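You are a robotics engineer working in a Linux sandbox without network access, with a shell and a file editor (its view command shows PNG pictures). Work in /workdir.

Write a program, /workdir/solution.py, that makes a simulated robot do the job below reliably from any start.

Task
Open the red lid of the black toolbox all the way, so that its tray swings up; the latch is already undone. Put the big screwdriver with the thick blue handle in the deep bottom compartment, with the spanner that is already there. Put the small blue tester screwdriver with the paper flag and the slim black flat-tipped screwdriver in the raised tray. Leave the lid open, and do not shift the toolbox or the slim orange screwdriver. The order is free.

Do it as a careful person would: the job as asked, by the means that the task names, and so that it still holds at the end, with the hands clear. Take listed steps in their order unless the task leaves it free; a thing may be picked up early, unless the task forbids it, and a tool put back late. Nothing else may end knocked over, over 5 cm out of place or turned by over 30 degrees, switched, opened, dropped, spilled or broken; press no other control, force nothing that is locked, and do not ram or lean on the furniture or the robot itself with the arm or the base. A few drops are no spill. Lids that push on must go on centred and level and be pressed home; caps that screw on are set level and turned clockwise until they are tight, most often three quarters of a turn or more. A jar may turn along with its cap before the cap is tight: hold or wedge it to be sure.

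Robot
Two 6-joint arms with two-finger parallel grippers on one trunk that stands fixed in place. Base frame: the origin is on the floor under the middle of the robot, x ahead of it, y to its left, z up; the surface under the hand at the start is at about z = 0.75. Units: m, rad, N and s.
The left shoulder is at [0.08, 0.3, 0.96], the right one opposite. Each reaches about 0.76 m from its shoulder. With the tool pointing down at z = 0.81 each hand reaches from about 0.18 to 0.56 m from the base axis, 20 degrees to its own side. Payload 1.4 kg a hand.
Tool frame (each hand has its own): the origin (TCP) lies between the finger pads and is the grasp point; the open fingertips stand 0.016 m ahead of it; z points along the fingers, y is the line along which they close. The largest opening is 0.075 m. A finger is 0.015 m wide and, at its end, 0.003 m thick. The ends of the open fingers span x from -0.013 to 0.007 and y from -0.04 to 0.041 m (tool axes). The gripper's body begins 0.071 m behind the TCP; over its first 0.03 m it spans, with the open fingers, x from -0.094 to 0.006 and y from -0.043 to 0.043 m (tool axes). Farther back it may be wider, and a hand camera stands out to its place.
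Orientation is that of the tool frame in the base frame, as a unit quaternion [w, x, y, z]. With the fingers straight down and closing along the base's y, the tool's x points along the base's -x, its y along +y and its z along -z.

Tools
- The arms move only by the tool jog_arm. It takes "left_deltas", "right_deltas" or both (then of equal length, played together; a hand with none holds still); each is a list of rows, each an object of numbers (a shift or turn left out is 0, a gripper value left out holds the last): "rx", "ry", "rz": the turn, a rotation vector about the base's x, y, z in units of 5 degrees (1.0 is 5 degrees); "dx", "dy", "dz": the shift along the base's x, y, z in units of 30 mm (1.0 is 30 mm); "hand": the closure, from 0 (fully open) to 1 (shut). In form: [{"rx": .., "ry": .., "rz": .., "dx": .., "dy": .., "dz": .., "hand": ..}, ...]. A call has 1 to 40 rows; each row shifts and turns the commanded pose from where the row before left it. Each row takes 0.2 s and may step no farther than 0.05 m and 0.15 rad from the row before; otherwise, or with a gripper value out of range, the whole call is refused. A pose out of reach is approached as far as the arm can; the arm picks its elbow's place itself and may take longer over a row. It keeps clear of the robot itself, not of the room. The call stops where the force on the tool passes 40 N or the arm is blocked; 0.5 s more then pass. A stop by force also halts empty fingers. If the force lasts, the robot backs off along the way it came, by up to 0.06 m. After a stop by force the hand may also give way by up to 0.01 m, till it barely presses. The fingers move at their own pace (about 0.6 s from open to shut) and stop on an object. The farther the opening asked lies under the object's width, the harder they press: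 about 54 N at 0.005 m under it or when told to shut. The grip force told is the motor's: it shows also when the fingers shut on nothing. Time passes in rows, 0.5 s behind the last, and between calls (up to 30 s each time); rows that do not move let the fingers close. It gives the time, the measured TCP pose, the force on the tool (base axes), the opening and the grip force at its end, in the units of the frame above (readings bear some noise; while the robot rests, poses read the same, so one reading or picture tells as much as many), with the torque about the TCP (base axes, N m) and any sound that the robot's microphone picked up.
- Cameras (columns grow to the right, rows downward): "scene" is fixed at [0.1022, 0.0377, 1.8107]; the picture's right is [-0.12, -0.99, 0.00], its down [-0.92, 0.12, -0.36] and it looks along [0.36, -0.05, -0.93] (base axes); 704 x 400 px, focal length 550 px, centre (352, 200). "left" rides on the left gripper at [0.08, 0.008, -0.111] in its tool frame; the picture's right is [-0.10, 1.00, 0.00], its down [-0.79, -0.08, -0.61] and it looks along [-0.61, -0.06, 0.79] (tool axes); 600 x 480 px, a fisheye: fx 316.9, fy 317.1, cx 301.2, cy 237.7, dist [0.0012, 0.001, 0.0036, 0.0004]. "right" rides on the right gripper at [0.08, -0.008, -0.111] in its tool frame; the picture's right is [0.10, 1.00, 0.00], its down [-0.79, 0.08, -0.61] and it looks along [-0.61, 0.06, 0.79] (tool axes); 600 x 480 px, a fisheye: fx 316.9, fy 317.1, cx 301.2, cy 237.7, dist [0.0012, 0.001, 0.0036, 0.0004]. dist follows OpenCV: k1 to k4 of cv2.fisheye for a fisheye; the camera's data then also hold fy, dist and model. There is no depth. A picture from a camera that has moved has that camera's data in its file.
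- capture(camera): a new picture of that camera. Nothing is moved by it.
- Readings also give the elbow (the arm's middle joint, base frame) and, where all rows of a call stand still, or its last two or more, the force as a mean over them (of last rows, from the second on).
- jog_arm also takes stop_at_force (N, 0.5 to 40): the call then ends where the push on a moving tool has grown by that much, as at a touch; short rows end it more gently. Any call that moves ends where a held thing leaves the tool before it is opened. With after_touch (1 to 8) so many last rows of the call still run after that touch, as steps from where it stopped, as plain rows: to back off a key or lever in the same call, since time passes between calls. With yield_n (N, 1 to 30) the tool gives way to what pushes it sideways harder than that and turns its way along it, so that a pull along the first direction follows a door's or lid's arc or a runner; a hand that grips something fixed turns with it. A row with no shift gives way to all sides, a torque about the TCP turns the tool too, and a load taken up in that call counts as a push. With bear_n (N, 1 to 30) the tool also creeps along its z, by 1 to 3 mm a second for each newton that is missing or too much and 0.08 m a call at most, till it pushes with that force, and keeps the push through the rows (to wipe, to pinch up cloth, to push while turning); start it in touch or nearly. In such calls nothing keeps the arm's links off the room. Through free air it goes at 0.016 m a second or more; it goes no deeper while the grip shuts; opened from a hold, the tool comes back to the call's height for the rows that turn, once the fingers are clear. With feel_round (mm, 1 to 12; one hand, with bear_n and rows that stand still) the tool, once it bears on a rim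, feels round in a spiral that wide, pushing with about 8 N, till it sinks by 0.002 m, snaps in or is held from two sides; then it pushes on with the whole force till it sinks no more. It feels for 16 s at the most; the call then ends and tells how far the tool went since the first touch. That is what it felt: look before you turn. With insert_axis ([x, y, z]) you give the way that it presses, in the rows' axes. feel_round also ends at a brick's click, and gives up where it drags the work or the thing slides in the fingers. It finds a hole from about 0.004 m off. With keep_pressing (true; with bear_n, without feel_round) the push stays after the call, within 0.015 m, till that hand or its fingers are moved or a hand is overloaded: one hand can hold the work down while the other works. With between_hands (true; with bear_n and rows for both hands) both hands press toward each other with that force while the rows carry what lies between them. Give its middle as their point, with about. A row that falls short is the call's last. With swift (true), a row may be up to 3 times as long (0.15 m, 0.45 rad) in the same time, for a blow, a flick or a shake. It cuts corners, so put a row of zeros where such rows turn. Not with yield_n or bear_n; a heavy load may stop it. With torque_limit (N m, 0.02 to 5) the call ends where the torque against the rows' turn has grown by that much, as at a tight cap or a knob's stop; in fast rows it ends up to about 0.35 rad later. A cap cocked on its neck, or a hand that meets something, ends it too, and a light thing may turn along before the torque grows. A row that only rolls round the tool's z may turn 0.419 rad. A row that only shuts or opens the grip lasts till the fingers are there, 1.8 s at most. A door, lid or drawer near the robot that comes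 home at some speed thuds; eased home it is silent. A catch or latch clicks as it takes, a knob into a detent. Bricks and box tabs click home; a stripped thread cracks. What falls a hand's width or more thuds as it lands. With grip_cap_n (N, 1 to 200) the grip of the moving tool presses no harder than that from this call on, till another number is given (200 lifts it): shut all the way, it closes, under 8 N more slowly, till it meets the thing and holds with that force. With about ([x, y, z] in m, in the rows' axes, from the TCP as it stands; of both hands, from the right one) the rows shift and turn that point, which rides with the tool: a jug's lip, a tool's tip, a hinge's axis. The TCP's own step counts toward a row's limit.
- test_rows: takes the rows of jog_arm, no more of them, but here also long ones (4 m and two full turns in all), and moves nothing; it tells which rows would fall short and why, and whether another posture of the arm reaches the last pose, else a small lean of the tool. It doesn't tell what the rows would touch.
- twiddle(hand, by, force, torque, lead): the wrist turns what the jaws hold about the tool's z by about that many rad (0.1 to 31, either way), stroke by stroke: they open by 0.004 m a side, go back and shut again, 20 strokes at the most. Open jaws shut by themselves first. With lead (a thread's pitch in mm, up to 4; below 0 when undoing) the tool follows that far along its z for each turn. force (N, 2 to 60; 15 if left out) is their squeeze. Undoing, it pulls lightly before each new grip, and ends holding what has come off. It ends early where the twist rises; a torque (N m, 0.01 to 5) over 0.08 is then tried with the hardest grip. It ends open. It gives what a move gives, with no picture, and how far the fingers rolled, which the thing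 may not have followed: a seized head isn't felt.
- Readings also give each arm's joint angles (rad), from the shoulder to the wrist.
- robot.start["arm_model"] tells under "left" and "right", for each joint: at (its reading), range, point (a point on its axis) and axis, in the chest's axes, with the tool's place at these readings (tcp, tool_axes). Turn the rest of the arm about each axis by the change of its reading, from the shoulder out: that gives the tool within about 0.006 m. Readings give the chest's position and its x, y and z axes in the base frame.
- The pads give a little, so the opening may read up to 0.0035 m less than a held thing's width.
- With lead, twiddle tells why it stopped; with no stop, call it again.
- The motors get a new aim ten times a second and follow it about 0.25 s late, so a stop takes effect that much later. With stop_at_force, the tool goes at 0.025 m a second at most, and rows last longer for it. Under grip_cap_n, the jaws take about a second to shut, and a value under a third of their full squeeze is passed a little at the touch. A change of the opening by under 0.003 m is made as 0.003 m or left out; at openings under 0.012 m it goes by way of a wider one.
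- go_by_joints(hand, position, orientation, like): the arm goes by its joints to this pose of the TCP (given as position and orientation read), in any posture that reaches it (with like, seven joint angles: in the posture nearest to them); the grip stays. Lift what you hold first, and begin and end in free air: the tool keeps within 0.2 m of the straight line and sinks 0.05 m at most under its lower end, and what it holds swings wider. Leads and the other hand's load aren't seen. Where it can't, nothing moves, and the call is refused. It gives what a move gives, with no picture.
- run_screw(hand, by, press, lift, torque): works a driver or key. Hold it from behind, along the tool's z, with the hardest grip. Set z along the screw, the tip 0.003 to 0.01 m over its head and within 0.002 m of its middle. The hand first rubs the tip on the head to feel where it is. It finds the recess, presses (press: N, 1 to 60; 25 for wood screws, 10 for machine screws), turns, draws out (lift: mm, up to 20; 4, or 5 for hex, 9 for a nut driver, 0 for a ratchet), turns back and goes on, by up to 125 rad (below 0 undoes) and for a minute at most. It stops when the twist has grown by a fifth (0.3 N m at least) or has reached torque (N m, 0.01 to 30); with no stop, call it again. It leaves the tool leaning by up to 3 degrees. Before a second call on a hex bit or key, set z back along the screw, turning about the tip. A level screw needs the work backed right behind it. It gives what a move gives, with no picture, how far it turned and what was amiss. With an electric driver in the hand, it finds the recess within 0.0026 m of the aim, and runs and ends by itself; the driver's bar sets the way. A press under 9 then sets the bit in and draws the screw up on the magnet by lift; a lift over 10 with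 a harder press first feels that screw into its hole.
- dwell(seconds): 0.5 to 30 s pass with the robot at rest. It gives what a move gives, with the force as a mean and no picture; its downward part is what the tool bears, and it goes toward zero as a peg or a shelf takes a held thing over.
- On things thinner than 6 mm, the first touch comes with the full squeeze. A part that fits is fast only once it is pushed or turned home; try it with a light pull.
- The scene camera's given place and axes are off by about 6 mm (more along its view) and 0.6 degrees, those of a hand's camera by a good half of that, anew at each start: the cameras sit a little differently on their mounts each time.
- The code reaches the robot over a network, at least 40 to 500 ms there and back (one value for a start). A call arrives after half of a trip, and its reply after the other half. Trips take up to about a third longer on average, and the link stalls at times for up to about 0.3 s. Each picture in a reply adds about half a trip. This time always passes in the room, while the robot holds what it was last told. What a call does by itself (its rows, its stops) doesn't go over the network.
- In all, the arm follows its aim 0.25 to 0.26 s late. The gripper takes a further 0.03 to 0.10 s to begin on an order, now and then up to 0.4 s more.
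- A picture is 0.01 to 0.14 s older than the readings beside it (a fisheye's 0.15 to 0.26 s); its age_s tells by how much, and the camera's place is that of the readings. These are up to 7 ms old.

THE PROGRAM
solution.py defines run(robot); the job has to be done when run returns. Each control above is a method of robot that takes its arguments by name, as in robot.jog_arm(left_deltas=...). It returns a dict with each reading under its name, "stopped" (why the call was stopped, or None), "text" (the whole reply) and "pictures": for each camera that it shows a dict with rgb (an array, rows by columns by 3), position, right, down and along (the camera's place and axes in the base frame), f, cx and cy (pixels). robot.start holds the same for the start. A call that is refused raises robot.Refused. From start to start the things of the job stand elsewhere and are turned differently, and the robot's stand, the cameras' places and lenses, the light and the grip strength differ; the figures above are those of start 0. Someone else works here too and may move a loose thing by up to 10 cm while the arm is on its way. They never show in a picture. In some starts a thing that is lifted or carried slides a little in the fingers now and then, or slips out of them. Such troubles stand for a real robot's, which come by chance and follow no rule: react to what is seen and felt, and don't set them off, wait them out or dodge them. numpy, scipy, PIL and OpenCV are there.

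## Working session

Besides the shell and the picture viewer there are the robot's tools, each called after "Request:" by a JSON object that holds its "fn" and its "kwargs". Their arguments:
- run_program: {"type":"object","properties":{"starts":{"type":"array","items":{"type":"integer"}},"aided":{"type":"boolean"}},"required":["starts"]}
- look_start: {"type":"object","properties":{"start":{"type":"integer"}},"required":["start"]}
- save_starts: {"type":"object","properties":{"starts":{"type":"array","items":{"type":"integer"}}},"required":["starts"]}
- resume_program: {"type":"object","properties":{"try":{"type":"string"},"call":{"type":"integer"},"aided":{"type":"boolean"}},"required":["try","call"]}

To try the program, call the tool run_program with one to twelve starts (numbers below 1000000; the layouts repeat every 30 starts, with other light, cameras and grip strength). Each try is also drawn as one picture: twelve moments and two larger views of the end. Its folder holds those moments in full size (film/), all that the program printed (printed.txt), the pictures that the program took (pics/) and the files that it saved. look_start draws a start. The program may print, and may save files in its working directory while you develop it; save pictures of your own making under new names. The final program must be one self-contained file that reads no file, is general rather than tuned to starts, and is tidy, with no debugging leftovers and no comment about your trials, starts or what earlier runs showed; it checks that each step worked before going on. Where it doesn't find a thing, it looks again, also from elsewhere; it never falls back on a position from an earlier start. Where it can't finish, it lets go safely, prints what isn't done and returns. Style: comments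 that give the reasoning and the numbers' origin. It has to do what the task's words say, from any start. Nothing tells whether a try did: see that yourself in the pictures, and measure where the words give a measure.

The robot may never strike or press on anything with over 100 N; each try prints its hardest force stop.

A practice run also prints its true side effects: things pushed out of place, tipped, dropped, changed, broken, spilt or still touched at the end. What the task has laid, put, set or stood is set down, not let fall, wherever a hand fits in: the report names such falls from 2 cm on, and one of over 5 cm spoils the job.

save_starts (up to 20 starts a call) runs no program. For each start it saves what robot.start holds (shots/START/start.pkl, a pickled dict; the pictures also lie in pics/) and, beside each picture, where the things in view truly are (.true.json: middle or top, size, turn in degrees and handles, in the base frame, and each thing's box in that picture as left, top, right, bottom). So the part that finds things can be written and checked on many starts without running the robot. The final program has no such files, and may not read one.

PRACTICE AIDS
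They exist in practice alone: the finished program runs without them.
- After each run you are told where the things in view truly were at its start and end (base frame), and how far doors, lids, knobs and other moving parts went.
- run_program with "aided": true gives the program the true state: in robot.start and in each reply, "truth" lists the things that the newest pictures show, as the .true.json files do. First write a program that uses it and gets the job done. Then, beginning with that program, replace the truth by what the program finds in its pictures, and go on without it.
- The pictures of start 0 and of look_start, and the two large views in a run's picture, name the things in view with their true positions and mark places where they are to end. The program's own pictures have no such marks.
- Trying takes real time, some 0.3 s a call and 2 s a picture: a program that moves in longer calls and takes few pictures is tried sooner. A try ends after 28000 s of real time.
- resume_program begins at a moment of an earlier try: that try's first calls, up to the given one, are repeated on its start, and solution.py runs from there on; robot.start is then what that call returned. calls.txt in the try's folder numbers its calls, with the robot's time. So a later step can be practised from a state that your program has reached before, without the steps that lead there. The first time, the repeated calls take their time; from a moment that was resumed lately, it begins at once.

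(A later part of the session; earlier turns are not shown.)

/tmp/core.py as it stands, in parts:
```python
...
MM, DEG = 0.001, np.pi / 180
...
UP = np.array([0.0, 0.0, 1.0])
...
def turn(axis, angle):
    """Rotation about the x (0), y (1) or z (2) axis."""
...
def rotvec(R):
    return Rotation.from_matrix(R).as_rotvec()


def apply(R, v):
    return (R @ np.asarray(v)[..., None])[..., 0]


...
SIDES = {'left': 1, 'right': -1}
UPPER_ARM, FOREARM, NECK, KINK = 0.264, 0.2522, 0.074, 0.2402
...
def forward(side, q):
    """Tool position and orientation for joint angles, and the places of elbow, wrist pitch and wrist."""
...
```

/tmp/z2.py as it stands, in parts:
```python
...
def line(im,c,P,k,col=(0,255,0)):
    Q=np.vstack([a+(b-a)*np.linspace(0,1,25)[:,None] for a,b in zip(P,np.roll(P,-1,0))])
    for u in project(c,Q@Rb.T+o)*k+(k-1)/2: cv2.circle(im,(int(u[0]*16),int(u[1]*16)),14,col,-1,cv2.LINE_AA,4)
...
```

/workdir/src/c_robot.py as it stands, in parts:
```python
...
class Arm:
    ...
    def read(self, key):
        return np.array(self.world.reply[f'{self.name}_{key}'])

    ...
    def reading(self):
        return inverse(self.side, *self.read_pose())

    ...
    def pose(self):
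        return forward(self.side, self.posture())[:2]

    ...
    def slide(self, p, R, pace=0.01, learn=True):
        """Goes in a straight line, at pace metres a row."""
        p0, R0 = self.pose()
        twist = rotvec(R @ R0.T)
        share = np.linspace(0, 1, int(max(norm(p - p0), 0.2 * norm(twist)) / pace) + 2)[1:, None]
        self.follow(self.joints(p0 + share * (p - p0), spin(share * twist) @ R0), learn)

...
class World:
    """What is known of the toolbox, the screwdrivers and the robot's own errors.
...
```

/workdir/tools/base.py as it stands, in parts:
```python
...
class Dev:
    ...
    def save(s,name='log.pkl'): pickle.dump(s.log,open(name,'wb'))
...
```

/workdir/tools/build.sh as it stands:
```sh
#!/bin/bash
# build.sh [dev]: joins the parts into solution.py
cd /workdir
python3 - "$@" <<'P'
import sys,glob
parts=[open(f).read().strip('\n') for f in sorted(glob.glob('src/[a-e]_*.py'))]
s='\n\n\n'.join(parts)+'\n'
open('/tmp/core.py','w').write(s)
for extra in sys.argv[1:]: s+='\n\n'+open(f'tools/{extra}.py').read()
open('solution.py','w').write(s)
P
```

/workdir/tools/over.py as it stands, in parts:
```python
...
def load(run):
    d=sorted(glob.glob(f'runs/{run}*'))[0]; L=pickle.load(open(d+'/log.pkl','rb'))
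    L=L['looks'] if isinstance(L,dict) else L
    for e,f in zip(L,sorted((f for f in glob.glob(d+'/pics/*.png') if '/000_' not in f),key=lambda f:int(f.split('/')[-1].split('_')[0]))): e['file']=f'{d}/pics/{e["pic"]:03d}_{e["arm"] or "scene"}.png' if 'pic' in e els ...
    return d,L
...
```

```bash
cd /workdir; cat src/e_job.py; cat tools/dev.py; cat tools/over.py; cat /tmp/j1.py; cat /tmp/t2.py; ls runs
```

```text
# ----------------------------------------------------------------------------------------------------------- the job

PARKED = np.array([1.3, 0.3, 1.3, 1.15, 0, 0])          # swung out to the side, 0.2 m over the table
SEEN = 0.45                                             # the likeness from which a screwdriver counts as seen


def parked(arm):
    return PARKED * [arm.side, 1, 1, 1, 1, 1]


def travel(world, arm, goal, ignore=None):
    if norm(goal - arm.posture()) > 0.03:
        arm.follow(plan_route(world, arm, goal, ignore)[0])


def park(world, but=None):
    for arm in world.arms:
        if arm is not but and norm(parked(arm) - arm.posture()) > 0.2:
            travel(world, arm, parked(arm))


def clear_the_view(world):
    """Nothing is known yet of what lies under the hands, so they go straight up before they swing aside."""
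    for arm in world.arms:
        arm.calibrate(world.robot.start)
        p, R = arm.pose()
        arm.slide(p + 0.07 * UP, R, 0.02)
        way = np.linspace(arm.posture(), parked(arm), 19)
        arm.follow(way[1:9])
        if arm.mount_support < 140:                     # the dark box was behind the fingers
            arm.calibrate(world.robot.capture(camera=arm.name))
        arm.follow(way[9:])


def look_at_box(world, arm):
    """From the front and 0.4 m away the whole outline is in view, which ties this arm's readings to the box."""
    for distance, elevation in ((0.38, 45 * DEG), (0.45, 60 * DEG)):
        travel(world, arm, view_posture(world, arm, world.from_box(0.08 * UP), distance, elevation, 0)[1])
        view = world.look(arm)
        if view.fits:
            return view
    raise Setback(f'the {arm.name} hand does not see the toolbox as expected')


def find_on_table(world, view, tools, centre, reach):
    """Places those of the tools that the view shows on the table. The best match is settled first, and masked."""
    world.hide_box(view)
    found = []
    while tools:
        matches = [spot(view, tool, TABLE, centre, reach) for tool in tools]
        best = max(range(len(tools)), key=lambda k: matches[k][0])
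        if matches[best][0] < SEEN:
            break
        tool, tools = tools[best], tools[:best] + tools[best + 1:]
        _, tool.middle, tool.heading = matches[best]
        view.hide_tool(tool)
        found.append(tool)
    return found


def survey(world):
    park(world)
    view = world.look_from_above()
    loose = [tool for tool in world.tools if not tool.stowed]
    for tool in loose:
        tool.middle = None
    find_on_table(world, view, loose, world.from_box(0 * UP), 0.6)


def open_lid(world):
    arm, x = plan_hook(world)
    look_at_box(world, arm)

    def pose(point):
        p, R = hook_pose(world, x, point[None])
        return p[0], R[0]

    travel(world, arm, arm.joints(*pose(HOOK_WAIT)))
    for point in (HOOK_WAIT, HOOK_NEAR, HOOK_NEAR):
        arm.settle(*pose(point))
        if not world.look(arm).fits:
            raise Setback('the catch is not where it was expected')
    arm.settle(*pose(HOOK_NEAR), 0.001)
    arm.slide(*pose((HOOK_NEAR + HOOK_IN) / 2))
    arm.slide(*pose(HOOK_IN), 0.005)
    for point in HOOK_ARC:
        arm.slide(*pose(point), 0.007)
    for point in (*HOOK_PUSH, HOOK_PUSH[0] - [0.06, 0, 0]):
        arm.slide(*pose(point), 0.012)
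    world.is_open = True


def take(world, tool, plan):
    arm = plan.arm
    if not arm.knows_box:
        look_at_box(world, arm)
    arm.set_opening(spread(tool))
    p, R = grasp_pose(tool, plan.grasp_flip, plan.grasp)
    travel(world, arm, arm.joints(p - STAND_OFF * R[:, 2], R))
    for _ in range(4):
        view = world.look(arm)
        world.hide_box(view)
        score, middle, heading = spot(view, tool, tool.middle[2] - tool.thickness / 2, tool.handle(), 0.04)
        if score < SEEN or norm(middle - tool.middle) > 0.03 or np.cos(heading - tool.heading) < np.cos(15 * DEG):
            raise Setback(f'{tool.name} is not where it was seen')
        tool.middle, tool.heading = middle, heading
        p, R = grasp_pose(tool, plan.grasp_flip, plan.grasp)
        if norm(p - STAND_OFF * R[:, 2] - arm.pose()[0]) < 0.012:
            break
        arm.settle(p - STAND_OFF * R[:, 2], R)
    # The readings are not good enough to put the fingertips beside a handle 10 mm thick, so the table is felt for:
    # it has been reached when the hand stays 5 mm behind its aim, which takes some 3 N.
    arm.slide(p - 0.012 * R[:, 2], R)
    arm.settle(p - 0.012 * R[:, 2], R)
    for height in np.arange(6, -19, -3) * MM:
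        arm.follow([arm.joints(p + height * UP, R)], learn=False)
        if arm.pose()[0][2] - p[2] - height > 0.005:
            break
    reached, R = arm.pose()
    arm.set_opening(0)
    arm.tool, arm.hold = tool, in_hand(tool, np.r_[reached[:2], p[2]], R)
    arm.slide(reached - 0.03 * R[:, 2], R)
    check_hold(arm)


def check_hold(arm):
    if not -0.007 < arm.opening() - arm.tool.thickness < 0.004:
        raise Setback(f'{arm.tool.name} is not in the hand')


def lay(world, tool, plan):
    arm = plan.arm

    def pose():
        cost, plan.lay = lowest(lambda x: lay_cost(world, arm, tool, arm.hold, plan.bay, plan.lay_flip, x),
                                *lay_range(plan.bay), [plan.lay])
        return lay_pose(world, tool, arm.hold, plan.bay, plan.lay_flip, plan.lay)

    # The way is broken for a look before it gets tight, and again just short of its end.
    postures, room = plan_route(world, arm, arm.joints(*pose()))
    arm.follow(postures[:np.flatnonzero(room >= min(0.025, room.max()))[-1] + 1])
    check_hold(arm)
    world.look(arm)
    p, R = pose()
    travel(world, arm, arm.joints(p - 0.015 * R[:, 2], R))
    check_hold(arm)
    world.look(arm)
    p, R = lay_pose(world, tool, arm.hold, plan.bay, plan.lay_flip, plan.lay)
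    arm.slide(p, R, 0.006)
    arm.set_opening(arm.opening() + LET_GO + 0.002)
    arm.tool, tool.stowed = None, plan.bay != 'table'
    tool.middle, tool.heading = laid(world, tool, plan.bay, plan.lay_flip, plan.lay)
    arm.slide(p - 0.025 * R[:, 2], R, 0.008)


def run(robot):
    world = World(robot)
    clear_the_view(world)
    for _ in range(10):
        try:
            survey(world)
            todo = [tool for tool in world.tools if tool.bay and not tool.stowed and tool.middle is not None]
            if not world.is_open:
                open_lid(world)
            elif todo:
                plan = plan_carry(world, todo[0], True)
                take(world, todo[0], plan)
                lay(world, todo[0], plan)
                travel(world, plan.arm, view_posture(world, plan.arm, todo[0].middle, 0.28, 70 * DEG)[1])
                world.look(plan.arm)
            else:
                break
        except Setback as setback:
            print(setback)
            for arm in world.arms:
                if arm.tool:
                    return
# ---- development wrapper
import pickle, time, traceback
np.set_printoptions(precision=1, suppress=True, linewidth=200)
LOG = []
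NAMES = ['big cross-head screwdriver', 'slim flat screwdriver', 'mains tester screwdriver', 'slim cross-head screwdriver']
class Spy:
    def __init__(s, robot):
        s.r, s.start, s.truth, s.n, s.t = robot, robot.start, {}, 0, 0
        s.pics = 0; s.note(robot.start)
    def note(s, reply):
        s.fresh = {t['name']: t for t in reply.get('truth', [])}
        s.truth.update(s.fresh)
        s.t = reply.get('time_s', s.t)
        return reply
    def __getattr__(s, name):
        def call(**kw):
            s.n += 1
            reply = s.note(getattr(s.r, name)(**kw))
            s.pics += name == 'capture'
            if 'sound' in reply.get('text', '').lower() or 'heard' in reply.get('text', '').lower():
                print('    SOUND', s.n, [l for l in reply['text'].split('\n') if 'sound' in l.lower() or 'heard' in l.lower()])
            return reply
        return call
def say(*a): print(f'[{SPY.n:3d} {SPY.t:5.0f}s]', *a)
def wrap(owner, name, after, before=None):
    f = owner[name] if isinstance(owner, dict) else getattr(owner, name)
    def g(*a, **k):
        t0 = time.process_time()
        if before: before(*a, **k)
        r = f(*a, **k)
        after(r, time.process_time() - t0, *a, **k)
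        return r
    owner.__setitem__(name, g) if isinstance(owner, dict) else setattr(owner, name, g)
def box_truth():
    T = SPY.truth
    if 'toolbox' not in T: return None
    yaw = (T['toolbox']['yaw'] + 90) * DEG
    return np.r_[np.array(T['toolbox']['centre'][:2]) + 0.003 * np.array([np.cos(yaw), np.sin(yaw)]), yaw]
def on_capture(view, dt, world, arm=None):
    WORLD[0] = world
    LOG.append(dict(n=SPY.n, pic=SPY.n + SPY.pics, lens=view.lens, arm=arm and arm.name, reading=view.reading, x=world.x.copy(), cov=world.covariance.copy(), is_open=world.is_open,
                    mount=arm and arm.mount, opening=arm and arm.opening(), truth=dict(SPY.truth), fresh=list(SPY.fresh), reply={k: v for k, v in world.reply.items() if k not in ('pictures', 'arm_model')},
                    tool=arm and arm.tool and world.tools.index(arm.tool), hold=arm and arm.hold,
                    tools=[(t.middle, t.heading, t.stowed) for t in world.tools]))
def on_fit(r, dt, world, view, guess, is_open):
    x = r[0]; b = box_truth()
    msg = f'fit {view.arm.name if view.arm else "scene"} open={is_open} good {r[2]} share {r[3]:.2f}'
    if b is not None: msg += f' box err {(x[:3] - b) / [MM, MM, DEG]} lid {SPY.truth.get("toolbox lid", {}).get("now")}'
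    else: msg += f' box {x[:3] / [MM, MM, DEG]}'
    if view.arm:
        rel = lambda x: (forward(view.arm.side, view.reading + view.arm.error(x))[0] - np.r_[x[:2], TABLE]) @ turn(2, x[2])
        msg += f' tcp {rel(x) / MM} moved {(rel(x) - rel(guess)) / MM} err {view.arm.error(x) / MM}'
    LOG[-1].setdefault('fits', []).append((x, r[2], r[3], is_open))
    say(msg, f'{dt:.1f}s')
def on_spot(r, dt, view, tool, *a, **k):
    T = SPY.truth.get(NAMES[[t.name for t in screwdrivers()].index(tool.name)])
    e = '' if T is None or r[1] is None else f'err {(r[1] - T["centre"]) / MM} {(r[2] / DEG - T["yaw"] + 180) % 360 - 180:.1f}'
    say(f'  spot {view.arm.name if view.arm else "scene"} {tool.name[4:14]} {r[0]:.2f}', None if r[1] is None else (r[1] / MM, round(r[2] / DEG)), e, f'{dt:.1f}s')
MOVES = []
def before_send(arm, rows): MOVES.append(dict(n=SPY.n + 1, arm=arm.name, rows=rows, aim=arm.aim, before=arm.reading(), held=arm.tool is not None))
def on_send(r, dt, arm, rows): MOVES[-1].update(after=arm.reading(), joints=arm.read('joint angles'), force=arm.read('force'), t=SPY.t, width=arm.opening())
def on_follow(r, dt, arm, postures, learn=True):
    MOVES[-1].update(target=np.asarray(postures[-1]) - arm.error(), learn=learn)
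    p, R = arm.pose(); P, Q, _ = forward(arm.side, np.asarray(postures[-1]))
    if VERBOSE: say(f'    {arm.name} rows {len(postures)} to {arm.world.to_box(P) / MM} off {(p - P) / MM} {rotvec(R @ Q.T) / DEG} F {arm.read("force")} w {arm.opening() / MM:.1f}')
def on_carry(r, dt, world, tool, *a):
    say(f'PLAN {tool.name}: {r.arm.name} cost {r.cost:.1f} flips {r.grasp_flip}{r.lay_flip} grasp {r.grasp / [DEG, DEG, MM]} {r.bay} {r.lay / [MM, MM, MM, DEG, DEG, DEG]} {dt:.1f}s')
VERBOSE = True
WORLD = [None]
G = globals()
wrap(World, 'capture', on_capture); wrap(World, 'fit_box', on_fit); wrap(G, 'spot', on_spot); wrap(Arm, 'follow', on_follow)
wrap(G, 'plan_carry', on_carry); wrap(Arm, 'send', on_send, before_send)
wrap(G, 'plan_hook', lambda r, dt, w: say('HOOK', r[0].name, r[1] / DEG, f'{dt:.1f}s'))
wrap(G, 'plan_route', lambda r, dt, *a, **k: say(f'  route rows {len(r[0])} room {r[1].min() / MM:.0f} {dt:.1f}s'))
wrap(G, 'view_posture', lambda r, dt, *a, **k: say(f'  view cost {r[0]:.1f} {dt:.1f}s'))
wrap(G, 'find_mount', lambda r, dt, v, side: say(f'mount {side} support {r[0]} {(r[1][0] - given_mount(side)[0]) / MM}'))
wrap(Arm, 'set_opening', lambda r, dt, arm, o: say(f'  opening {o / MM:.1f} -> {arm.opening() / MM:.1f} force {arm.read("gripper_force")}'))
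_init = Setback.__init__
def _told(self, *a): say('SETBACK', *a); Exception.__init__(self, *a)
Setback.__init__ = _told
_run = run
def run(robot):
    global SPY
    SPY = Spy(robot)
    try:
        _run(SPY)
    except Exception:
        print(traceback.format_exc())
    say('END cpu', time.process_time())
    for e in LOG:
        e['lens'] = {k: v for k, v in e['lens'].items() if k != 'rgb'}
    pickle.dump(dict(looks=LOG, moves=MOVES), open('log.pkl', 'wb'))
"""over.py RUN [n ...]: pictures of a run with the model drawn in"""
import sys,glob,pickle
exec(open('/tmp/core.py').read())
from PIL import Image, ImageDraw
np.set_printoptions(precision=1,suppress=True,linewidth=200)
NAMES = ['big cross-head screwdriver', 'slim flat screwdriver', 'mains tester screwdriver', 'slim cross-head screwdriver']
class Robot: pass
_W=[None]
def load(run):
    d=sorted(glob.glob(f'runs/{run}*'))[0]; L=pickle.load(open(d+'/log.pkl','rb'))
    L=L['looks'] if isinstance(L,dict) else L
    for e,f in zip(L,sorted((f for f in glob.glob(d+'/pics/*.png') if '/000_' not in f),key=lambda f:int(f.split('/')[-1].split('_')[0]))): e['file']=f'{d}/pics/{e["pic"]:03d}_{e["arm"] or "scene"}.png' if 'pic' in e else f
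    return d,L
def restore(d,e,after=True):
    """world and view as they were at that picture"""
    r=Robot(); r.start=e['reply']
    if _W[0] is None: _W[0]=World(r)
    w=_W[0]; w.robot=r; w.reply=e['reply']; w.x=e['x'].copy(); w.covariance=e['cov'].copy(); w.is_open=e['is_open']
    name=e['arm'] or 'scene'; arm=None
    for a in w.arms: a.tool=None
    if e['arm']:
        arm=w.arms[e['arm']=='right']; arm.mount=e['mount']
        if e['tool'] is not None: arm.tool=w.tools[e['tool']]; arm.hold=e['hold']
    for t,(m,h,s) in zip(w.tools,e['tools']): t.middle,t.heading,t.stowed=m,h,s
    if after and e.get('fits'):
        f=max(e['fits'],key=lambda f:f[2])
        if f[2]>0.3: w.x=f[0].copy(); w.is_open=f[3]
    lens=dict(e['lens']); lens['rgb']=np.array(Image.open(e['file']).convert('RGB'))
    r.capture=lambda camera: {'pictures':{camera:lens}}
    return w,w.capture(arm)
def picture(v,g=0.6,k=1):
    im=(255*(v.lens['rgb']/255.)**g).astype(np.uint8)
    return cv2.resize(im,None,fx=k,fy=k,interpolation=cv2.INTER_CUBIC) if k!=1 else im.copy()
def dot(im,uv,c,k=1,r=1):
    for u in np.reshape(uv,(-1,2)):
        if np.all(abs(u)<5000): cv2.circle(im,tuple(np.round((u+.5)*k*16-8).astype(int).tolist()),r*16,c,-1,cv2.LINE_AA,4)
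def draw(w,v,k=1):
    im=picture(v,k=k)
    for c in cv2.findContours(v.free,cv2.RETR_LIST,cv2.CHAIN_APPROX_SIMPLE)[0]: cv2.polylines(im,[c*k],True,(90,90,160),1)
    if w.is_open is not None:
        w.place(v,w.x,True)
        seek=v.seek
        def spy(px,n,reach,red):
            h,ok=seek(px,n,reach,red)
            good=ok&(abs(((h-px)*n).sum(-1))<1.5) if len(px) else ok
            dot(im,px[good],(0,255,0),k); dot(im,px[~ok],(255,0,255),k); dot(im,px[ok&~good],(255,255,0),k)
            return h,ok
        v.seek=spy; box_edges(v,w.solids[w.is_open],0.0008); v.seek=seek
        w.place(v,w.x)
    for t in w.tools:
        if v.arm and v.arm.tool is t:
            p,R=v.arm.pose(); dot(im,v.project(p+t.balls(*v.arm.hold)[:,:3]@R.T),(0,255,255),k)
        elif t.middle is not None: dot(im,v.project(t.balls(t.middle,t.axis())[:,:3]),(255,128,0),k)
    return im
def sheet(ims,out='pics/a.png',cols=3):
    H=max(i.shape[0] for i in ims); W=max(i.shape[1] for i in ims); cols=min(cols,len(ims))
    S=np.zeros((H*((len(ims)+cols-1)//cols),W*cols,3),np.uint8)
    for j,i in enumerate(ims): S[j//cols*H:j//cols*H+i.shape[0],j%cols*W:j%cols*W+i.shape[1]]=i
    Image.fromarray(S).save(out)
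if __name__=='__main__':
    d,L=load(sys.argv[1]); ns=list(map(int,sys.argv[2:])); ims=[]
    print([(e['n'],e['arm']) for e in L])
    for e in L:
        if e['n'] in ns:
            im=draw(*restore(d,e)); cv2.putText(im,str(e['n']),(5,15),0,0.5,(255,255,0)); ims.append(im)
    if ims: sheet(ims)
import sys; sys.path.insert(0,'tools')
from over import *
M=pickle.load(open(glob.glob(f'runs/{sys.argv[1]}*')[0]+'/log.pkl','rb'))['moves']
np.set_printoptions(precision=0,suppress=True,linewidth=200,formatter={'float':lambda v:'%4.0f'%np.clip(v,-999,999)})
prev={}
for m in M:
    if 'after' not in m: continue
    side=SIDES[m['arm']]; cmd=inverse(side,*m['aim'])
    j=m['joints']; q=np.array([-side*j[0],j[1],j[3]-KINK,j[4],side*(j[5]-np.pi/2),side*j[6]])
    if 'target' in m and int(sys.argv[2])<=m['n']<=int(sys.argv[3]) and m['arm'] in prev:
        print('%3d'%m['n'],m['arm'][0],'%2d'%len(m['rows']),'dcmd',(cmd-prev[m['arm']][0])*1e3,'dq',(m['after']-m['before'])*1e3,'dj',(q-prev[m['arm']][1])*1e3,'cmd-q',(cmd-m['after'])*1e3,'miss',(m['after']-m['target'])*1e3, 'el %.2f'%q[2])
    prev[m['arm']]=cmd,q
import sys; sys.path.insert(0,'tools')
from over import *
d,L=load(sys.argv[1])
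for e in L:
    if e['is_open'] is None: continue
    w,v=restore(d,e,False)
    if v.arm: v.arm.knows_box=e['n'] not in (11,131)
    x,c,good,share=w.fit_box(v,w.x,w.is_open)
    old=max(e['fits'],key=lambda f:f[2])
    msg=f"{e['n']} {e['arm']} good {good} {share:.2f} old {old[1]} {old[2]:.2f}"
    if v.arm:
        rel = lambda x: (forward(v.arm.side, v.reading + v.arm.error(x))[0] - np.r_[x[:2], TABLE]) @ turn(2, x[2])
        msg+=f' moved {(rel(x)-rel(w.x))/MM} old {(rel(old[0])-rel(w.x))/MM}'
    print(msg)
    w.x=old[0]; w.place(v,w.x); w.hide_box(v)
    for t,n in zip(w.tools,NAMES):
        if t.middle is None or t.stowed: continue
        if v.arm and (v.arm.tool or norm(v.arm.pose()[0]-t.handle())>0.07): continue
        s,m,h=spot(v,t,TABLE,t.handle(),0.04); T=e['truth'][n]; off=w.x[:2]-np.array(e['truth']['toolbox']['centre'][:2])-[0.003,0]
        if m is not None: print('     ',t.name,f'{s:.2f}',(m[:2]-T['centre'][:2]-off)@turn(2,h)[:2,:2]/MM,f"{(h/DEG-T['yaw']+180)%360-180:.1f}")
for s in range(30):
    r=pickle.load(open(f'shots/{s}/start.pkl','rb'))
    print(s,[(lambda f:(f[0],(f[1][0]-given_mount(SIDES[h])[0])/MM))(find_mount(View(r['pictures'][h],None),SIDES[h])) for h in SIDES])
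002_start1
004_start0
005_start19
006_start0
006_start12
006_start39
007_start0
008_start0
009_start0
010_start1
010_start18
010_start19
010_start24
010_start25
010_start6
```

```bash
cd /workdir; cat > /tmp/j2.py <<'E'
import sys; sys.path.insert(0,'tools')
from over import *
np.set_printoptions(precision=1,suppress=True,linewidth=200)
for run in sorted(glob.glob('runs/0[01][09]_*')):
    M=pickle.load(open(run+'/log.pkl','rb'))
    if not isinstance(M,dict): continue
    for arm in SIDES:
        D=[];Q=[];P=[]
        for m in M['moves']:
            if 'after' not in m or m['arm']!=arm: continue
            side=SIDES[arm]; j=m['joints']; q=np.array([-side*j[0],j[1],j[3]-KINK,j[4],side*(j[5]-np.pi/2),side*j[6]])
            p,R,_=forward(side,q); p2,R2,_=forward(side,m['after'])
            D.append(np.r_[(p2-p)/MM,rotvec(R2@R.T)*1e3]); Q.append(q); P.append(p)
        D=np.array(D);Q=np.array(Q);P=np.array(P)
        A=np.c_[np.ones(len(P)),P-P.mean(0)]
        res=D-A@np.linalg.lstsq(A,D,rcond=None)[0]
        print(run,arm,len(D),'mean',D.mean(0),'sd',D.std(0),'res',res.std(0), 'diff sd',np.median(abs(np.diff(D,axis=0)),0))
E
OMP_NUM_THREADS=1 python3 /tmp/j2.py; OMP_NUM_THREADS=1 python3 /tmp/j1.py 010_start19 20 80
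```

```text
runs/010_start1 left 52 mean [-0.3  0.1  0.4  0.   0.1 -0.2] sd [0.4 0.4 0.4 1.1 1.  1.1] res [0.3 0.2 0.3 1.1 1.  1.1] diff sd [0.2 0.3 0.4 1.3 0.9 1.1]
runs/010_start1 right 3 mean [ 0.1 -0.1  0.5  0.2  0.5  0.6] sd [0.1 0.2 0.3 0.7 0.4 1.2] res [0. 0. 0. 0. 0. 0.] diff sd [0.1 0.3 0.3 0.8 0.7 2.5]
runs/010_start18 left 46 mean [-0.5  0.4  0.2 -0.  -0.   0.2] sd [0.4 0.3 0.5 1.2 0.8 1.1] res [0.3 0.3 0.4 1.2 0.8 1. ] diff sd [0.3 0.3 0.5 1.5 0.9 0.9]
runs/010_start18 right 64 mean [-0.  -0.1  0.6 -0.1 -0.1 -0.2] sd [0.4 0.3 0.4 1.1 1.2 1. ] res [0.3 0.3 0.3 1.  1.1 1. ] diff sd [0.3 0.2 0.4 0.9 1.1 1. ]
runs/010_start19 left 3 mean [0.5 0.1 0.8 0.5 0.  0.2] sd [0.3 0.2 0.2 1.2 0.4 0.7] res [0. 0. 0. 0. 0. 0.] diff sd [0.4 0.2 0.2 1.3 0.6 1.5]
runs/010_start19 right 41 mean [-0.4 -0.2  0.2 -0.1 -0.   0.2] sd [0.4 0.3 0.6 1.1 1.3 1. ] res [0.3 0.3 0.4 1.1 1.2 0.9] diff sd [0.3 0.2 0.4 1.1 1.  1. ]
runs/010_start24 left 3 mean [ 0.2  0.3  0.8  0.4 -0.   0.2] sd [0.  0.2 0.2 0.6 0.6 0.9] res [0. 0. 0. 0. 0. 0.] diff sd [0.1 0.4 0.2 1.2 1.2 1.7]
runs/010_start24 right 46 mean [-0.3  0.3  0.4 -0.1  0.1 -0.3] sd [0.3 0.4 0.4 1.  1.2 1.2] res [0.3 0.3 0.4 1.  1.2 1.1] diff sd [0.2 0.3 0.2 0.9 0.9 0.9]
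runs/010_start25 left 61 mean [-0.2  0.1  0.5 -0.2 -0.3 -0.1] sd [0.4 0.4 0.5 1.  1.1 1.3] res [0.4 0.3 0.4 1.  1.1 1.3] diff sd [0.3 0.3 0.3 1.2 1.  1.1]
runs/010_start25 right 64 mean [-0.  -0.1  0.6  0.   0.1  0.3] sd [0.3 0.4 0.3 0.8 1.1 1.4] res [0.2 0.3 0.3 0.8 1.  1.3] diff sd [0.3 0.3 0.3 0.7 0.9 1.5]
runs/010_start6 left 12 mean [-0.2  0.2  0.5 -0.   1.2 -0.2] sd [0.3 0.2 0.2 1.  0.7 1.1] res [0.1 0.2 0.2 0.9 0.6 0.9] diff sd [0.3 0.1 0.3 1.  0.8 1.4]
runs/010_start6 right 46 mean [-0.4  0.2  0.3  0.1  0.1 -0. ] sd [0.3 0.3 0.4 1.1 1.1 0.9] res [0.3 0.2 0.4 1.1 1.1 0.9] diff sd [0.2 0.2 0.3 1.3 1.  0.8]
 21 r  2 dcmd [   2   -1  -17    1   -3   -1] dq [   1    0   -9   -1   -1   -1] dj [   2    0   -9    0    0   -4] cmd-q [   3  -16   -7    0   -5   -1] miss [  -1    1   -5   -2    2    0] el 1.87
 22 r  2 dcmd [   1    0   18    9   -2   -0] dq [   1   -1    9    1    2   -1] dj [   0    0    9    0    0    0] cmd-q [   3  -15    1    9   -9   -0] miss [  -0    0    4   -1    3   -1] el 1.88
 23 r  2 dcmd [  -0    0  -12    1   -3   -0] dq [   3   -0   -3   -0  -12   -0] dj [   2    0   -2    0  -10    0] cmd-q [   1  -15   -9   10   -0   -0] miss [   2   -0    1   -1   -8   -1] el 1.88
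 24 r  2 dcmd [ -15   37  -40   26   18    5] dq [ -12   11  -41   15   22    3] dj [ -12    8  -40   16   21    4] cmd-q [  -2   12   -8   20   -4    1] miss [   2   -3   -1  -10    2    1] el 1.84
 25 r  4 dcmd [ -14   17  -39   35   10    0] dq [ -10   23  -42   46   -0   -0] dj [ -11   27  -44   44    1    0] cmd-q [  -5    6   -5    9    6    1] miss [   4    5   -2   11  -11   -0] el 1.79
 26 r  3 dcmd [  -4  -57   16   14   11   -0] dq [  -3  -29    7   18   10    2] dj [  -3  -32    7   19   11    1] cmd-q [  -6  -22    3    5    7   -0] miss [   1    7   -2    4   -0    1] el 1.80
 27 r  4 dcmd [  -2  -40    6   25    1   -2] dq [  -2  -32    6   30    4    0] dj [  -2  -33    7   33    3    0] cmd-q [  -6  -30    2   -0    4   -2] miss [  -0    8    1    5    2    1] el 1.81
 28 r  5 dcmd [  -3  -54  -12   44    1   -1] dq [  -6  -63    0   46    8    1] dj [  -5  -63    2   46    7    0] cmd-q [  -3  -21  -10   -3   -3   -4] miss [  -3   -9    4    2    7    2] el 1.81
 29 r  4 dcmd [  -4  -43  -25   69    7   -1] dq [  -2  -37  -20   63    1   -2] dj [  -2  -36  -21   61    0    0] cmd-q [  -4  -26  -14    3    2   -4] miss [   1    5    4   -6    2   -0] el 1.79
 30 r  6 dcmd [ -14  -50  -55  101   12    7] dq [ -16  -54  -56  105   16    1] dj [ -16  -55  -56  106   18    0] cmd-q [  -3  -23  -12   -1   -2    2] miss [  -2   -3   -1    4    6   -1] el 1.73
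 31 r  5 dcmd [ -14  -18  -75   92   10    3] dq [ -16  -20  -72   84   14    1] dj [ -16  -19  -73   86   12    2] cmd-q [  -1  -21  -15    6   -6    4] miss [  -2   -2    3   -7    5   -2] el 1.66
 32 r  5 dcmd [ -16   33 -101  101   14    4] dq [ -16    1 -101   95   12   11] dj [ -17    2 -102   90   12   10] cmd-q [  -1   11  -15   12   -4   -3] miss [   0   -4   -0   -6   -2    7] el 1.56
 33 r  4 dcmd [ -27   85 -147   71   29   -5] dq [ -24   74 -156   47   25   -6] dj [ -23   73 -157   49   25   -6] cmd-q [  -4   22   -6   36   -0   -3] miss [   3  -12   -9  -24   -4   -1] el 1.40
 34 r  6 dcmd [ -44  171 -288  152   44    5] dq [ -45  175 -280  176   44    1] dj [ -45  177 -281  178   43    3] cmd-q [  -3   18  -14   12    1    2] miss [  -1    4    8   16   -1   -5] el 1.12
 35 r  7 dcmd [ -42  308 -577  238   44    9] dq [ -43  303 -560  226   45    7] dj [ -42  303 -563  229   47    5] cmd-q [  -2   24  -30   25   -1    4] miss [  -1   -6   17  -12    2   -2] el 0.56
 36 r 16 dcmd [ 149 -673  999 -530 -144  -20] dq [ 145 -636  999 -504 -140   -9] dj [ 143 -637  999 -510 -141   -7] cmd-q [   2  -14    1   -1   -4   -7] miss [   1   -7    2   -1    4    4] el 1.71
 37 r 33 dcmd [-999 -266 -435  999  498  999] dq [-999 -276 -410  999  493  999] dj [-999 -281 -401  999  492  999] cmd-q [   1   -4  -25   14    1    3] miss [  -3  -10   -6   11   -2    1] el 1.30
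 41 r  1 dcmd [   0    0    0    0    0    0] dq [   2   -1    4   -6   -2   -1] dj [   2    2    0   -4    0    0] cmd-q [   2   13   -5   -1   -1   10] miss [   0   10  -20    1   -4   -7] el 0.68
 43 r  5 dcmd [  13  168 -236  102   24   45] dq [  11  169 -237   95   16   45] dj [  12  166 -233   91   16   44] cmd-q [   4   12   -4    6    7   11] miss [  -2    1   -1    8   -6   -1] el 0.45
 44 r  2 dcmd [   2  -18    1  -15    6    1] dq [   4   -3   -9   -1    4    7] dj [   3    0  -15    4    3    7] cmd-q [   2   -2    6   -9    9    4] miss [   2   -2   -9    8   -2    7] el 0.43
 45 r  2 dcmd [  -3   16    4   -8    2  -18] dq [  -2    5   -2   -6    7  -12] dj [  -1    3    1   -7    4  -12] cmd-q [   1    9   12  -11    4   -2] miss [  -0    3  -11    2    5   -5] el 0.43
 46 r  2 dcmd [   0  -15   11   -2  -10   18] dq [   0   -0    0   -1   -5   12] dj [   0    2   -3    0   -4   12] cmd-q [   1   -5   23  -11   -1    4] miss [   0    3  -11    0    0    7] el 0.43
 47 r  2 dcmd [  -0   -3   11   -0   -0  -12] dq [  -1    1   19   -9   -1   -5] dj [   0    2   17   -5    0   -3] cmd-q [   2   -9   15   -3    0   -3] miss [  -1    3    8   -9   -1    1] el 0.45
 48 r  2 dcmd [  -0   -3  -27   17    5   -1] dq [   1   -3   -1   10   -0    1] dj [   0   -4    0    8    0    0] cmd-q [   1   -9  -11    4    5   -6] miss [   0    0    8    2   -1    3] el 0.45
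 49 r  2 dcmd [   7   70  -96   33   -7   -8] dq [   3   46 -108   31   -2   -9] dj [   3   46 -108   32   -3   -9] cmd-q [   5   15    0    5    1   -5] miss [  -3   -6  -12   -1   -1   -1] el 0.34
 51 r  5 dcmd [ -19 -163  189  -48   11   22] dq [ -14 -145  214  -55    9   13] dj [ -14 -145  212  -52    8   14] cmd-q [   0  -24   18  -10    0    2] miss [   1   15   -3   -1    5    2] el 0.52
```

```bash
cd /workdir; cat > tools/e6.py <<'E'
import pickle
def run(robot):
    w = World(robot); L=[]
    for a in w.arms:
        p,R=a.pose(); a.slide(p+0.1*UP,R,0.02)
    def go(qs,tag,n=1):
        kw={}
        for a,q in zip(w.arms,qs):
            p,R,_=forward(a.side,q)
            step = np.r_[(p - a.aim[0]) / 0.03, rotvec(R @ a.aim[1].T) / (5 * DEG)]
            kw[a.name+'_deltas']=n*[dict(zip(('dx', 'dy', 'dz', 'rx', 'ry', 'rz'), (step / n).tolist()))]
            a.aim=p,R
        w.reply=robot.jog_arm(**kw)
        L.append(dict(tag=tag,cmd=np.array(qs),read=np.array([a.reading() for a in w.arms]),j=np.array([a.read('joint angles') for a in w.arms]),F=np.array([a.read('force') for a in w.arms]),t=w.reply['time_s']))
    q0=np.array([[0.3,0.4,1.6,0.8,0,0],[-0.3,0.85,0.5,1.2,0,0]])
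    go(q0,'go',15)
    for i in range(8): go(q0,'rest')
    for k in range(6):
        q=q0.copy()
        for d in [1]*8+[-1]*16+[1]*8:
            q[:,k]+=d*(0.006 if k in (1,2) else 0.003); go(q.copy(),k)
    pickle.dump(L,open('e6.pkl','wb'))
E
tools/build.sh e6
```

```text
(no output)
```

Request:
{"fn": "run_program", "kwargs": {"starts": [19]}}

```text
start 19: the program ran to its end; ended at 173 s after 203 calls; force stops 0; side effects: toolbox lid was not taken as far as it goes; picture: runs/011_start19/film.png
truly, at the start (base frame, m): toolbox lid middle [0.662, -0.05, 0.871], turned to -0.0 degrees (shut 0.0, open 120.0); big cross-head screwdriver middle [0.5, 0.157, 0.76], turned 121.0 degrees; mains tester screwdriver middle [0.569, -0.334, 0.756], turned 8.0 degrees; toolbox tray inside top [0.669, -0.075, 0.834], turned -90.0 degrees; slim flat screwdriver middle [0.639, 0.245, 0.755], turned -14.0 degrees; tester flag label middle [0.59, -0.352, 0.754], turned to 4.0 degrees (shut 0.0, open 170.0); toolbox latch middle [0.585, -0.05, 0.81], turned to 160.0 degrees (shut 0.0, open 160.0); slim cross-head screwdriver middle [0.731, -0.45, 0.755], turned 0.0 degrees; toolbox middle [0.659, -0.05, 0.797], turned -90.0 degrees; toolbox handle middle [0.691, -0.05, 0.88], turned to -0.0 degrees (shut 0.0, open 90.0)
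truly, at the end (base frame, m): toolbox lid middle [0.662, -0.05, 0.871], turned to -0.0 degrees (shut 0.0, open 120.0); big cross-head screwdriver middle [0.5, 0.157, 0.76], turned 121.0 degrees; mains tester screwdriver middle [0.569, -0.334, 0.756], turned 8.0 degrees; toolbox tray inside top [0.669, -0.075, 0.834], turned -90.0 degrees; slim flat screwdriver middle [0.639, 0.245, 0.755], turned -14.0 degrees; tester flag label middle [0.59, -0.352, 0.754], turned to 4.0 degrees (shut 0.0, open 170.0); slim cross-head screwdriver middle [0.731, -0.45, 0.755], turned 0.0 degrees; right cable port cover middle [0.85, -0.399, 0.738], turned -90.0 degrees; toolbox latch middle [0.585, -0.05, 0.81], turned to 160.0 degrees (shut 0.0, open 160.0); toolbox handle middle [0.691, -0.05, 0.88], turned to -0.0 degrees (shut 0.0, open 90.0); toolbox middle [0.659, -0.05, 0.797], turned -90.0 degrees
truly, parts that move: toolbox lid turns from 0 (shut) to 120 (open) degrees: -0 at the start, -0 to -0 on the way, -0 at the end; tester flag label turns from 0 (shut) to 170 (open) degrees: 4 at the start, 4 to 4 on the way, 4 at the end; toolbox latch turns from 0 (shut) to 160 (open) degrees: 160 at the start, 160 to 160 on the way, 160 at the end; toolbox handle turns from 0 (shut) to 90 (open) degrees: -0 at the start, -0 to -0 on the way, -0 at the end
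```

```bash
cd /workdir; cat > /tmp/j3.py <<'E'
import sys; sys.path.insert(0,'tools')
from over import *
import matplotlib; matplotlib.use('Agg'); import matplotlib.pyplot as plt
L=pickle.load(open('runs/011_start19/e6.pkl','rb'))
fig,ax=plt.subplots(6,2,figsize=(18,14))
for a,side in enumerate((1,-1)):
    C=np.array([e['cmd'][a] for e in L]); Rd=np.array([e['read'][a] for e in L]); j=np.array([e['j'][a] for e in L]).T
    J=np.array([-side*j[0],j[1],j[3]-KINK,j[4],side*(j[5]-np.pi/2),side*j[6]]).T
    for k in range(6):
        s=np.sign(np.corrcoef(J[:,k],Rd[:,k])[0,1])
        ax[k,a].plot((C[:,k]-C[0,k])*1e3,'k'); ax[k,a].plot((Rd[:,k]-C[0,k])*1e3,'b.-'); ax[k,a].plot((J[:,k]-C[0,k])*1e3,'r.-'); ax[k,a].grid()
plt.tight_layout(); plt.savefig('pics/a.png',dpi=80)
E
OMP_NUM_THREADS=1 python3 /tmp/j3.py
```

```text
Traceback (most recent call last):
  File "/tmp/j3.py", line 3, in <module>
    import matplotlib; matplotlib.use('Agg'); import matplotlib.pyplot as plt
    ^^^^^^^^^^^^^^^^^
ModuleNotFoundError: No module named 'matplotlib'
```

```bash
cd /workdir; cat > tools/plot.py <<'E'
import numpy as np, cv2
from PIL import Image
COL=[(0,0,0),(0,0,255),(255,0,0),(0,150,0),(200,0,200),(0,170,170)]
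def panel(series,w=800,h=190,title='',xs=None,lines=True):
    im=np.full((h,w,3),255,np.uint8); allv=np.concatenate([np.ravel(s) for s in series]); lo,hi=allv.min(),allv.max()+1e-9
    X=xs if xs is not None else [np.arange(len(s)) for s in series]; ax=np.concatenate(X); x0,x1=ax.min(),ax.max()+1e-9
    step=10**np.floor(np.log10((hi-lo)/2)); step*=2 if (hi-lo)/step>10 else 1
    Y=lambda v:(h-8-(v-lo)/(hi-lo)*(h-16))
    for g in np.arange(np.ceil(lo/step)*step,hi,step):
        cv2.line(im,(30,int(Y(g))),(w,int(Y(g))),(220,220,220)); cv2.putText(im,f'{g:g}'[:6],(0,int(Y(g))+3),0,0.33,(0,0,0))
    for s,x,c in zip(series,X,COL):
        P=np.c_[35+(x-x0)/(x1-x0)*(w-40),Y(np.array(s))].astype(np.int32)
        if lines: cv2.polylines(im,[P],False,c,1,cv2.LINE_AA)
        else:
            for p in P: cv2.circle(im,tuple(p.tolist()),2,c,-1)
    cv2.putText(im,f'{title} x {x0:.3g}..{x1:.3g}',(40,12),0,0.4,(0,100,0)); return im
def grid(rows,out='pics/a.png'): Image.fromarray(np.vstack([np.hstack(r) for r in rows])).save(out)
E
cat > /tmp/j3.py <<'E'
import sys; sys.path.insert(0,'tools')
from over import *
from plot import *
L=pickle.load(open('runs/011_start19/e6.pkl','rb'))
rows=[[] for k in range(6)]
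for a,side in enumerate((1,-1)):
    C=np.array([e['cmd'][a] for e in L]); Rd=np.array([e['read'][a] for e in L]); j=np.array([e['j'][a] for e in L]).T
    J=np.array([-side*j[0],j[1],j[3]-KINK,j[4],side*(j[5]-np.pi/2),side*j[6]]).T
    for k in range(6):
        rows[k].append(panel([(X[:,k]-C[0,k])*1e3 for X in (C,Rd,J)],title=f'arm {a} joint {k}'))
grid(rows)
E
OMP_NUM_THREADS=1 python3 /tmp/j3.py
```

```text
(no output)
```

View /workdir/pics/a.png

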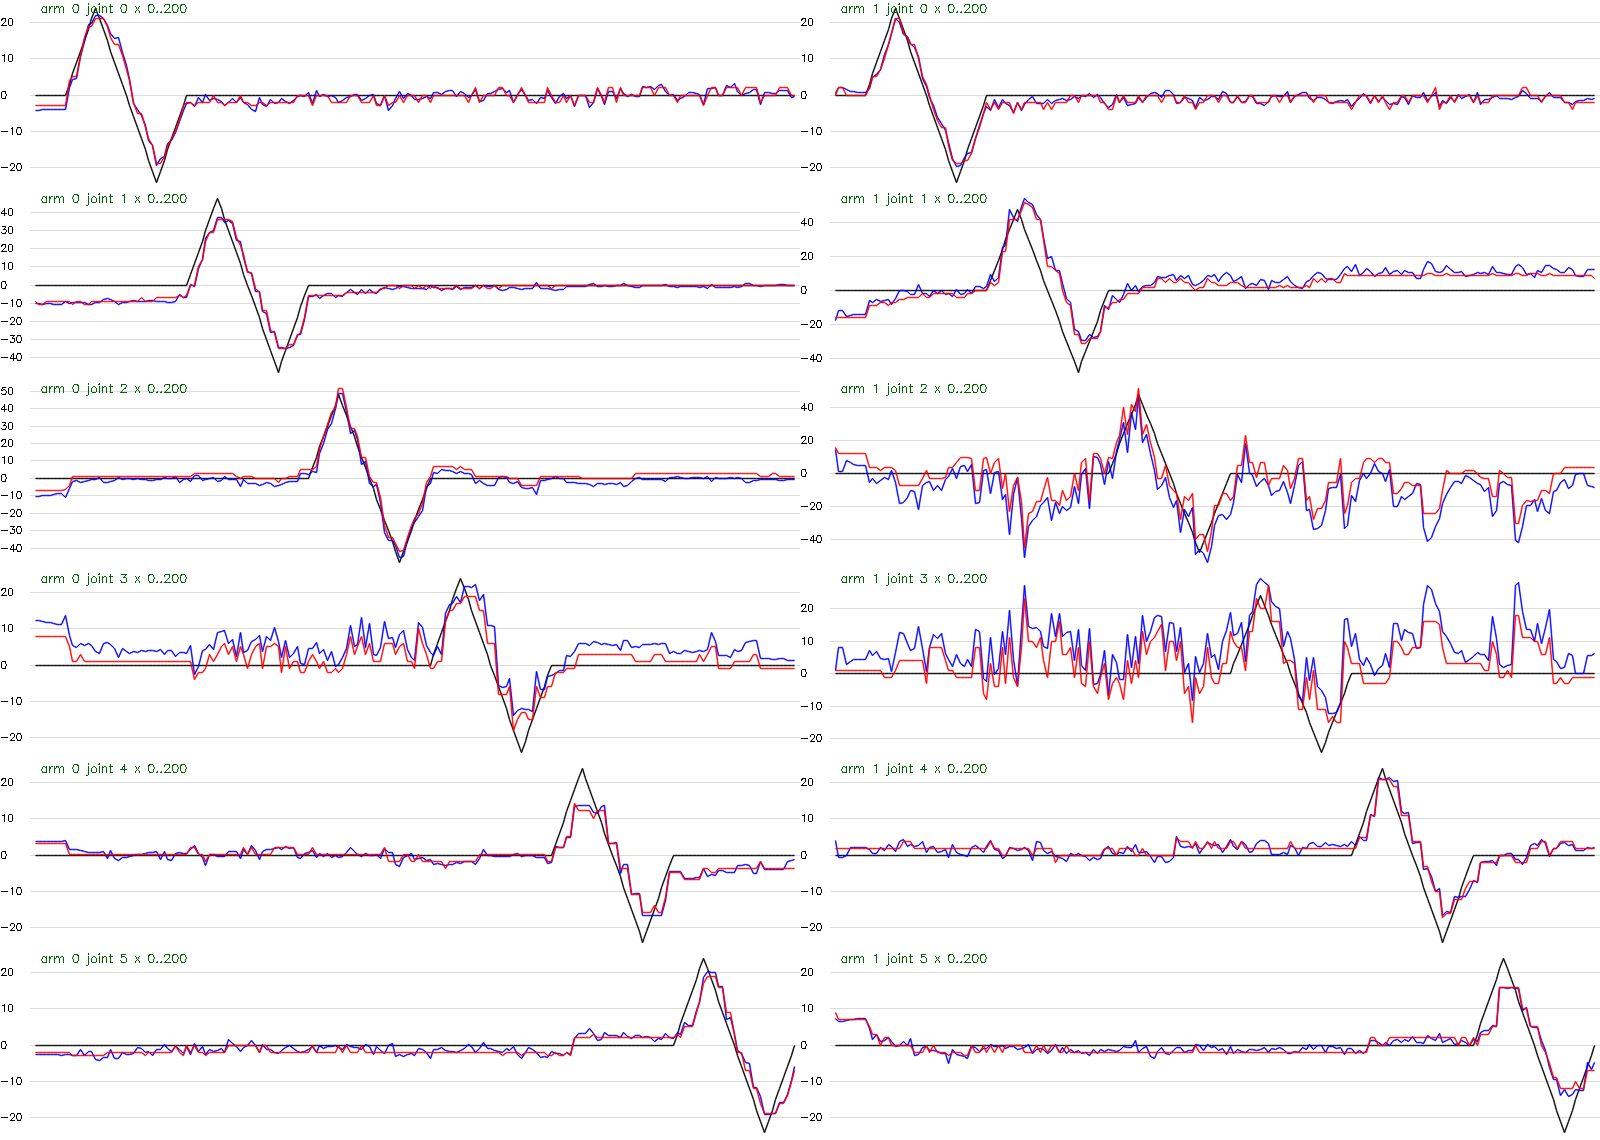

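```bash
cd /workdir; cat > /tmp/j4.py <<'E'
import sys; sys.path.insert(0,'tools')
from over import *
from plot import *
L=pickle.load(open('runs/011_start19/e6.pkl','rb'))
rows=[[] for k in range(6)]
for a,side in enumerate((1,-1)):
    C=np.array([e['cmd'][a] for e in L]); Rd=np.array([e['read'][a] for e in L])
    p,R,_=forward(side,C); p2,R2,_=forward(side,Rd); Z=turn(2,C[:,0])
    D=np.c_[apply(np.swapaxes(Z,1,2),p2-p)/MM,apply(np.swapaxes(Z,1,2),rotvec(R2@np.swapaxes(R,1,2)))*1e3]
    for k in range(6):
        rows[k].append(panel([D[:,k]],title=f'arm {a} cart {k}',h=150))
grid(rows)
E
OMP_NUM_THREADS=1 python3 /tmp/j4.py
```

```text
(no output)
```

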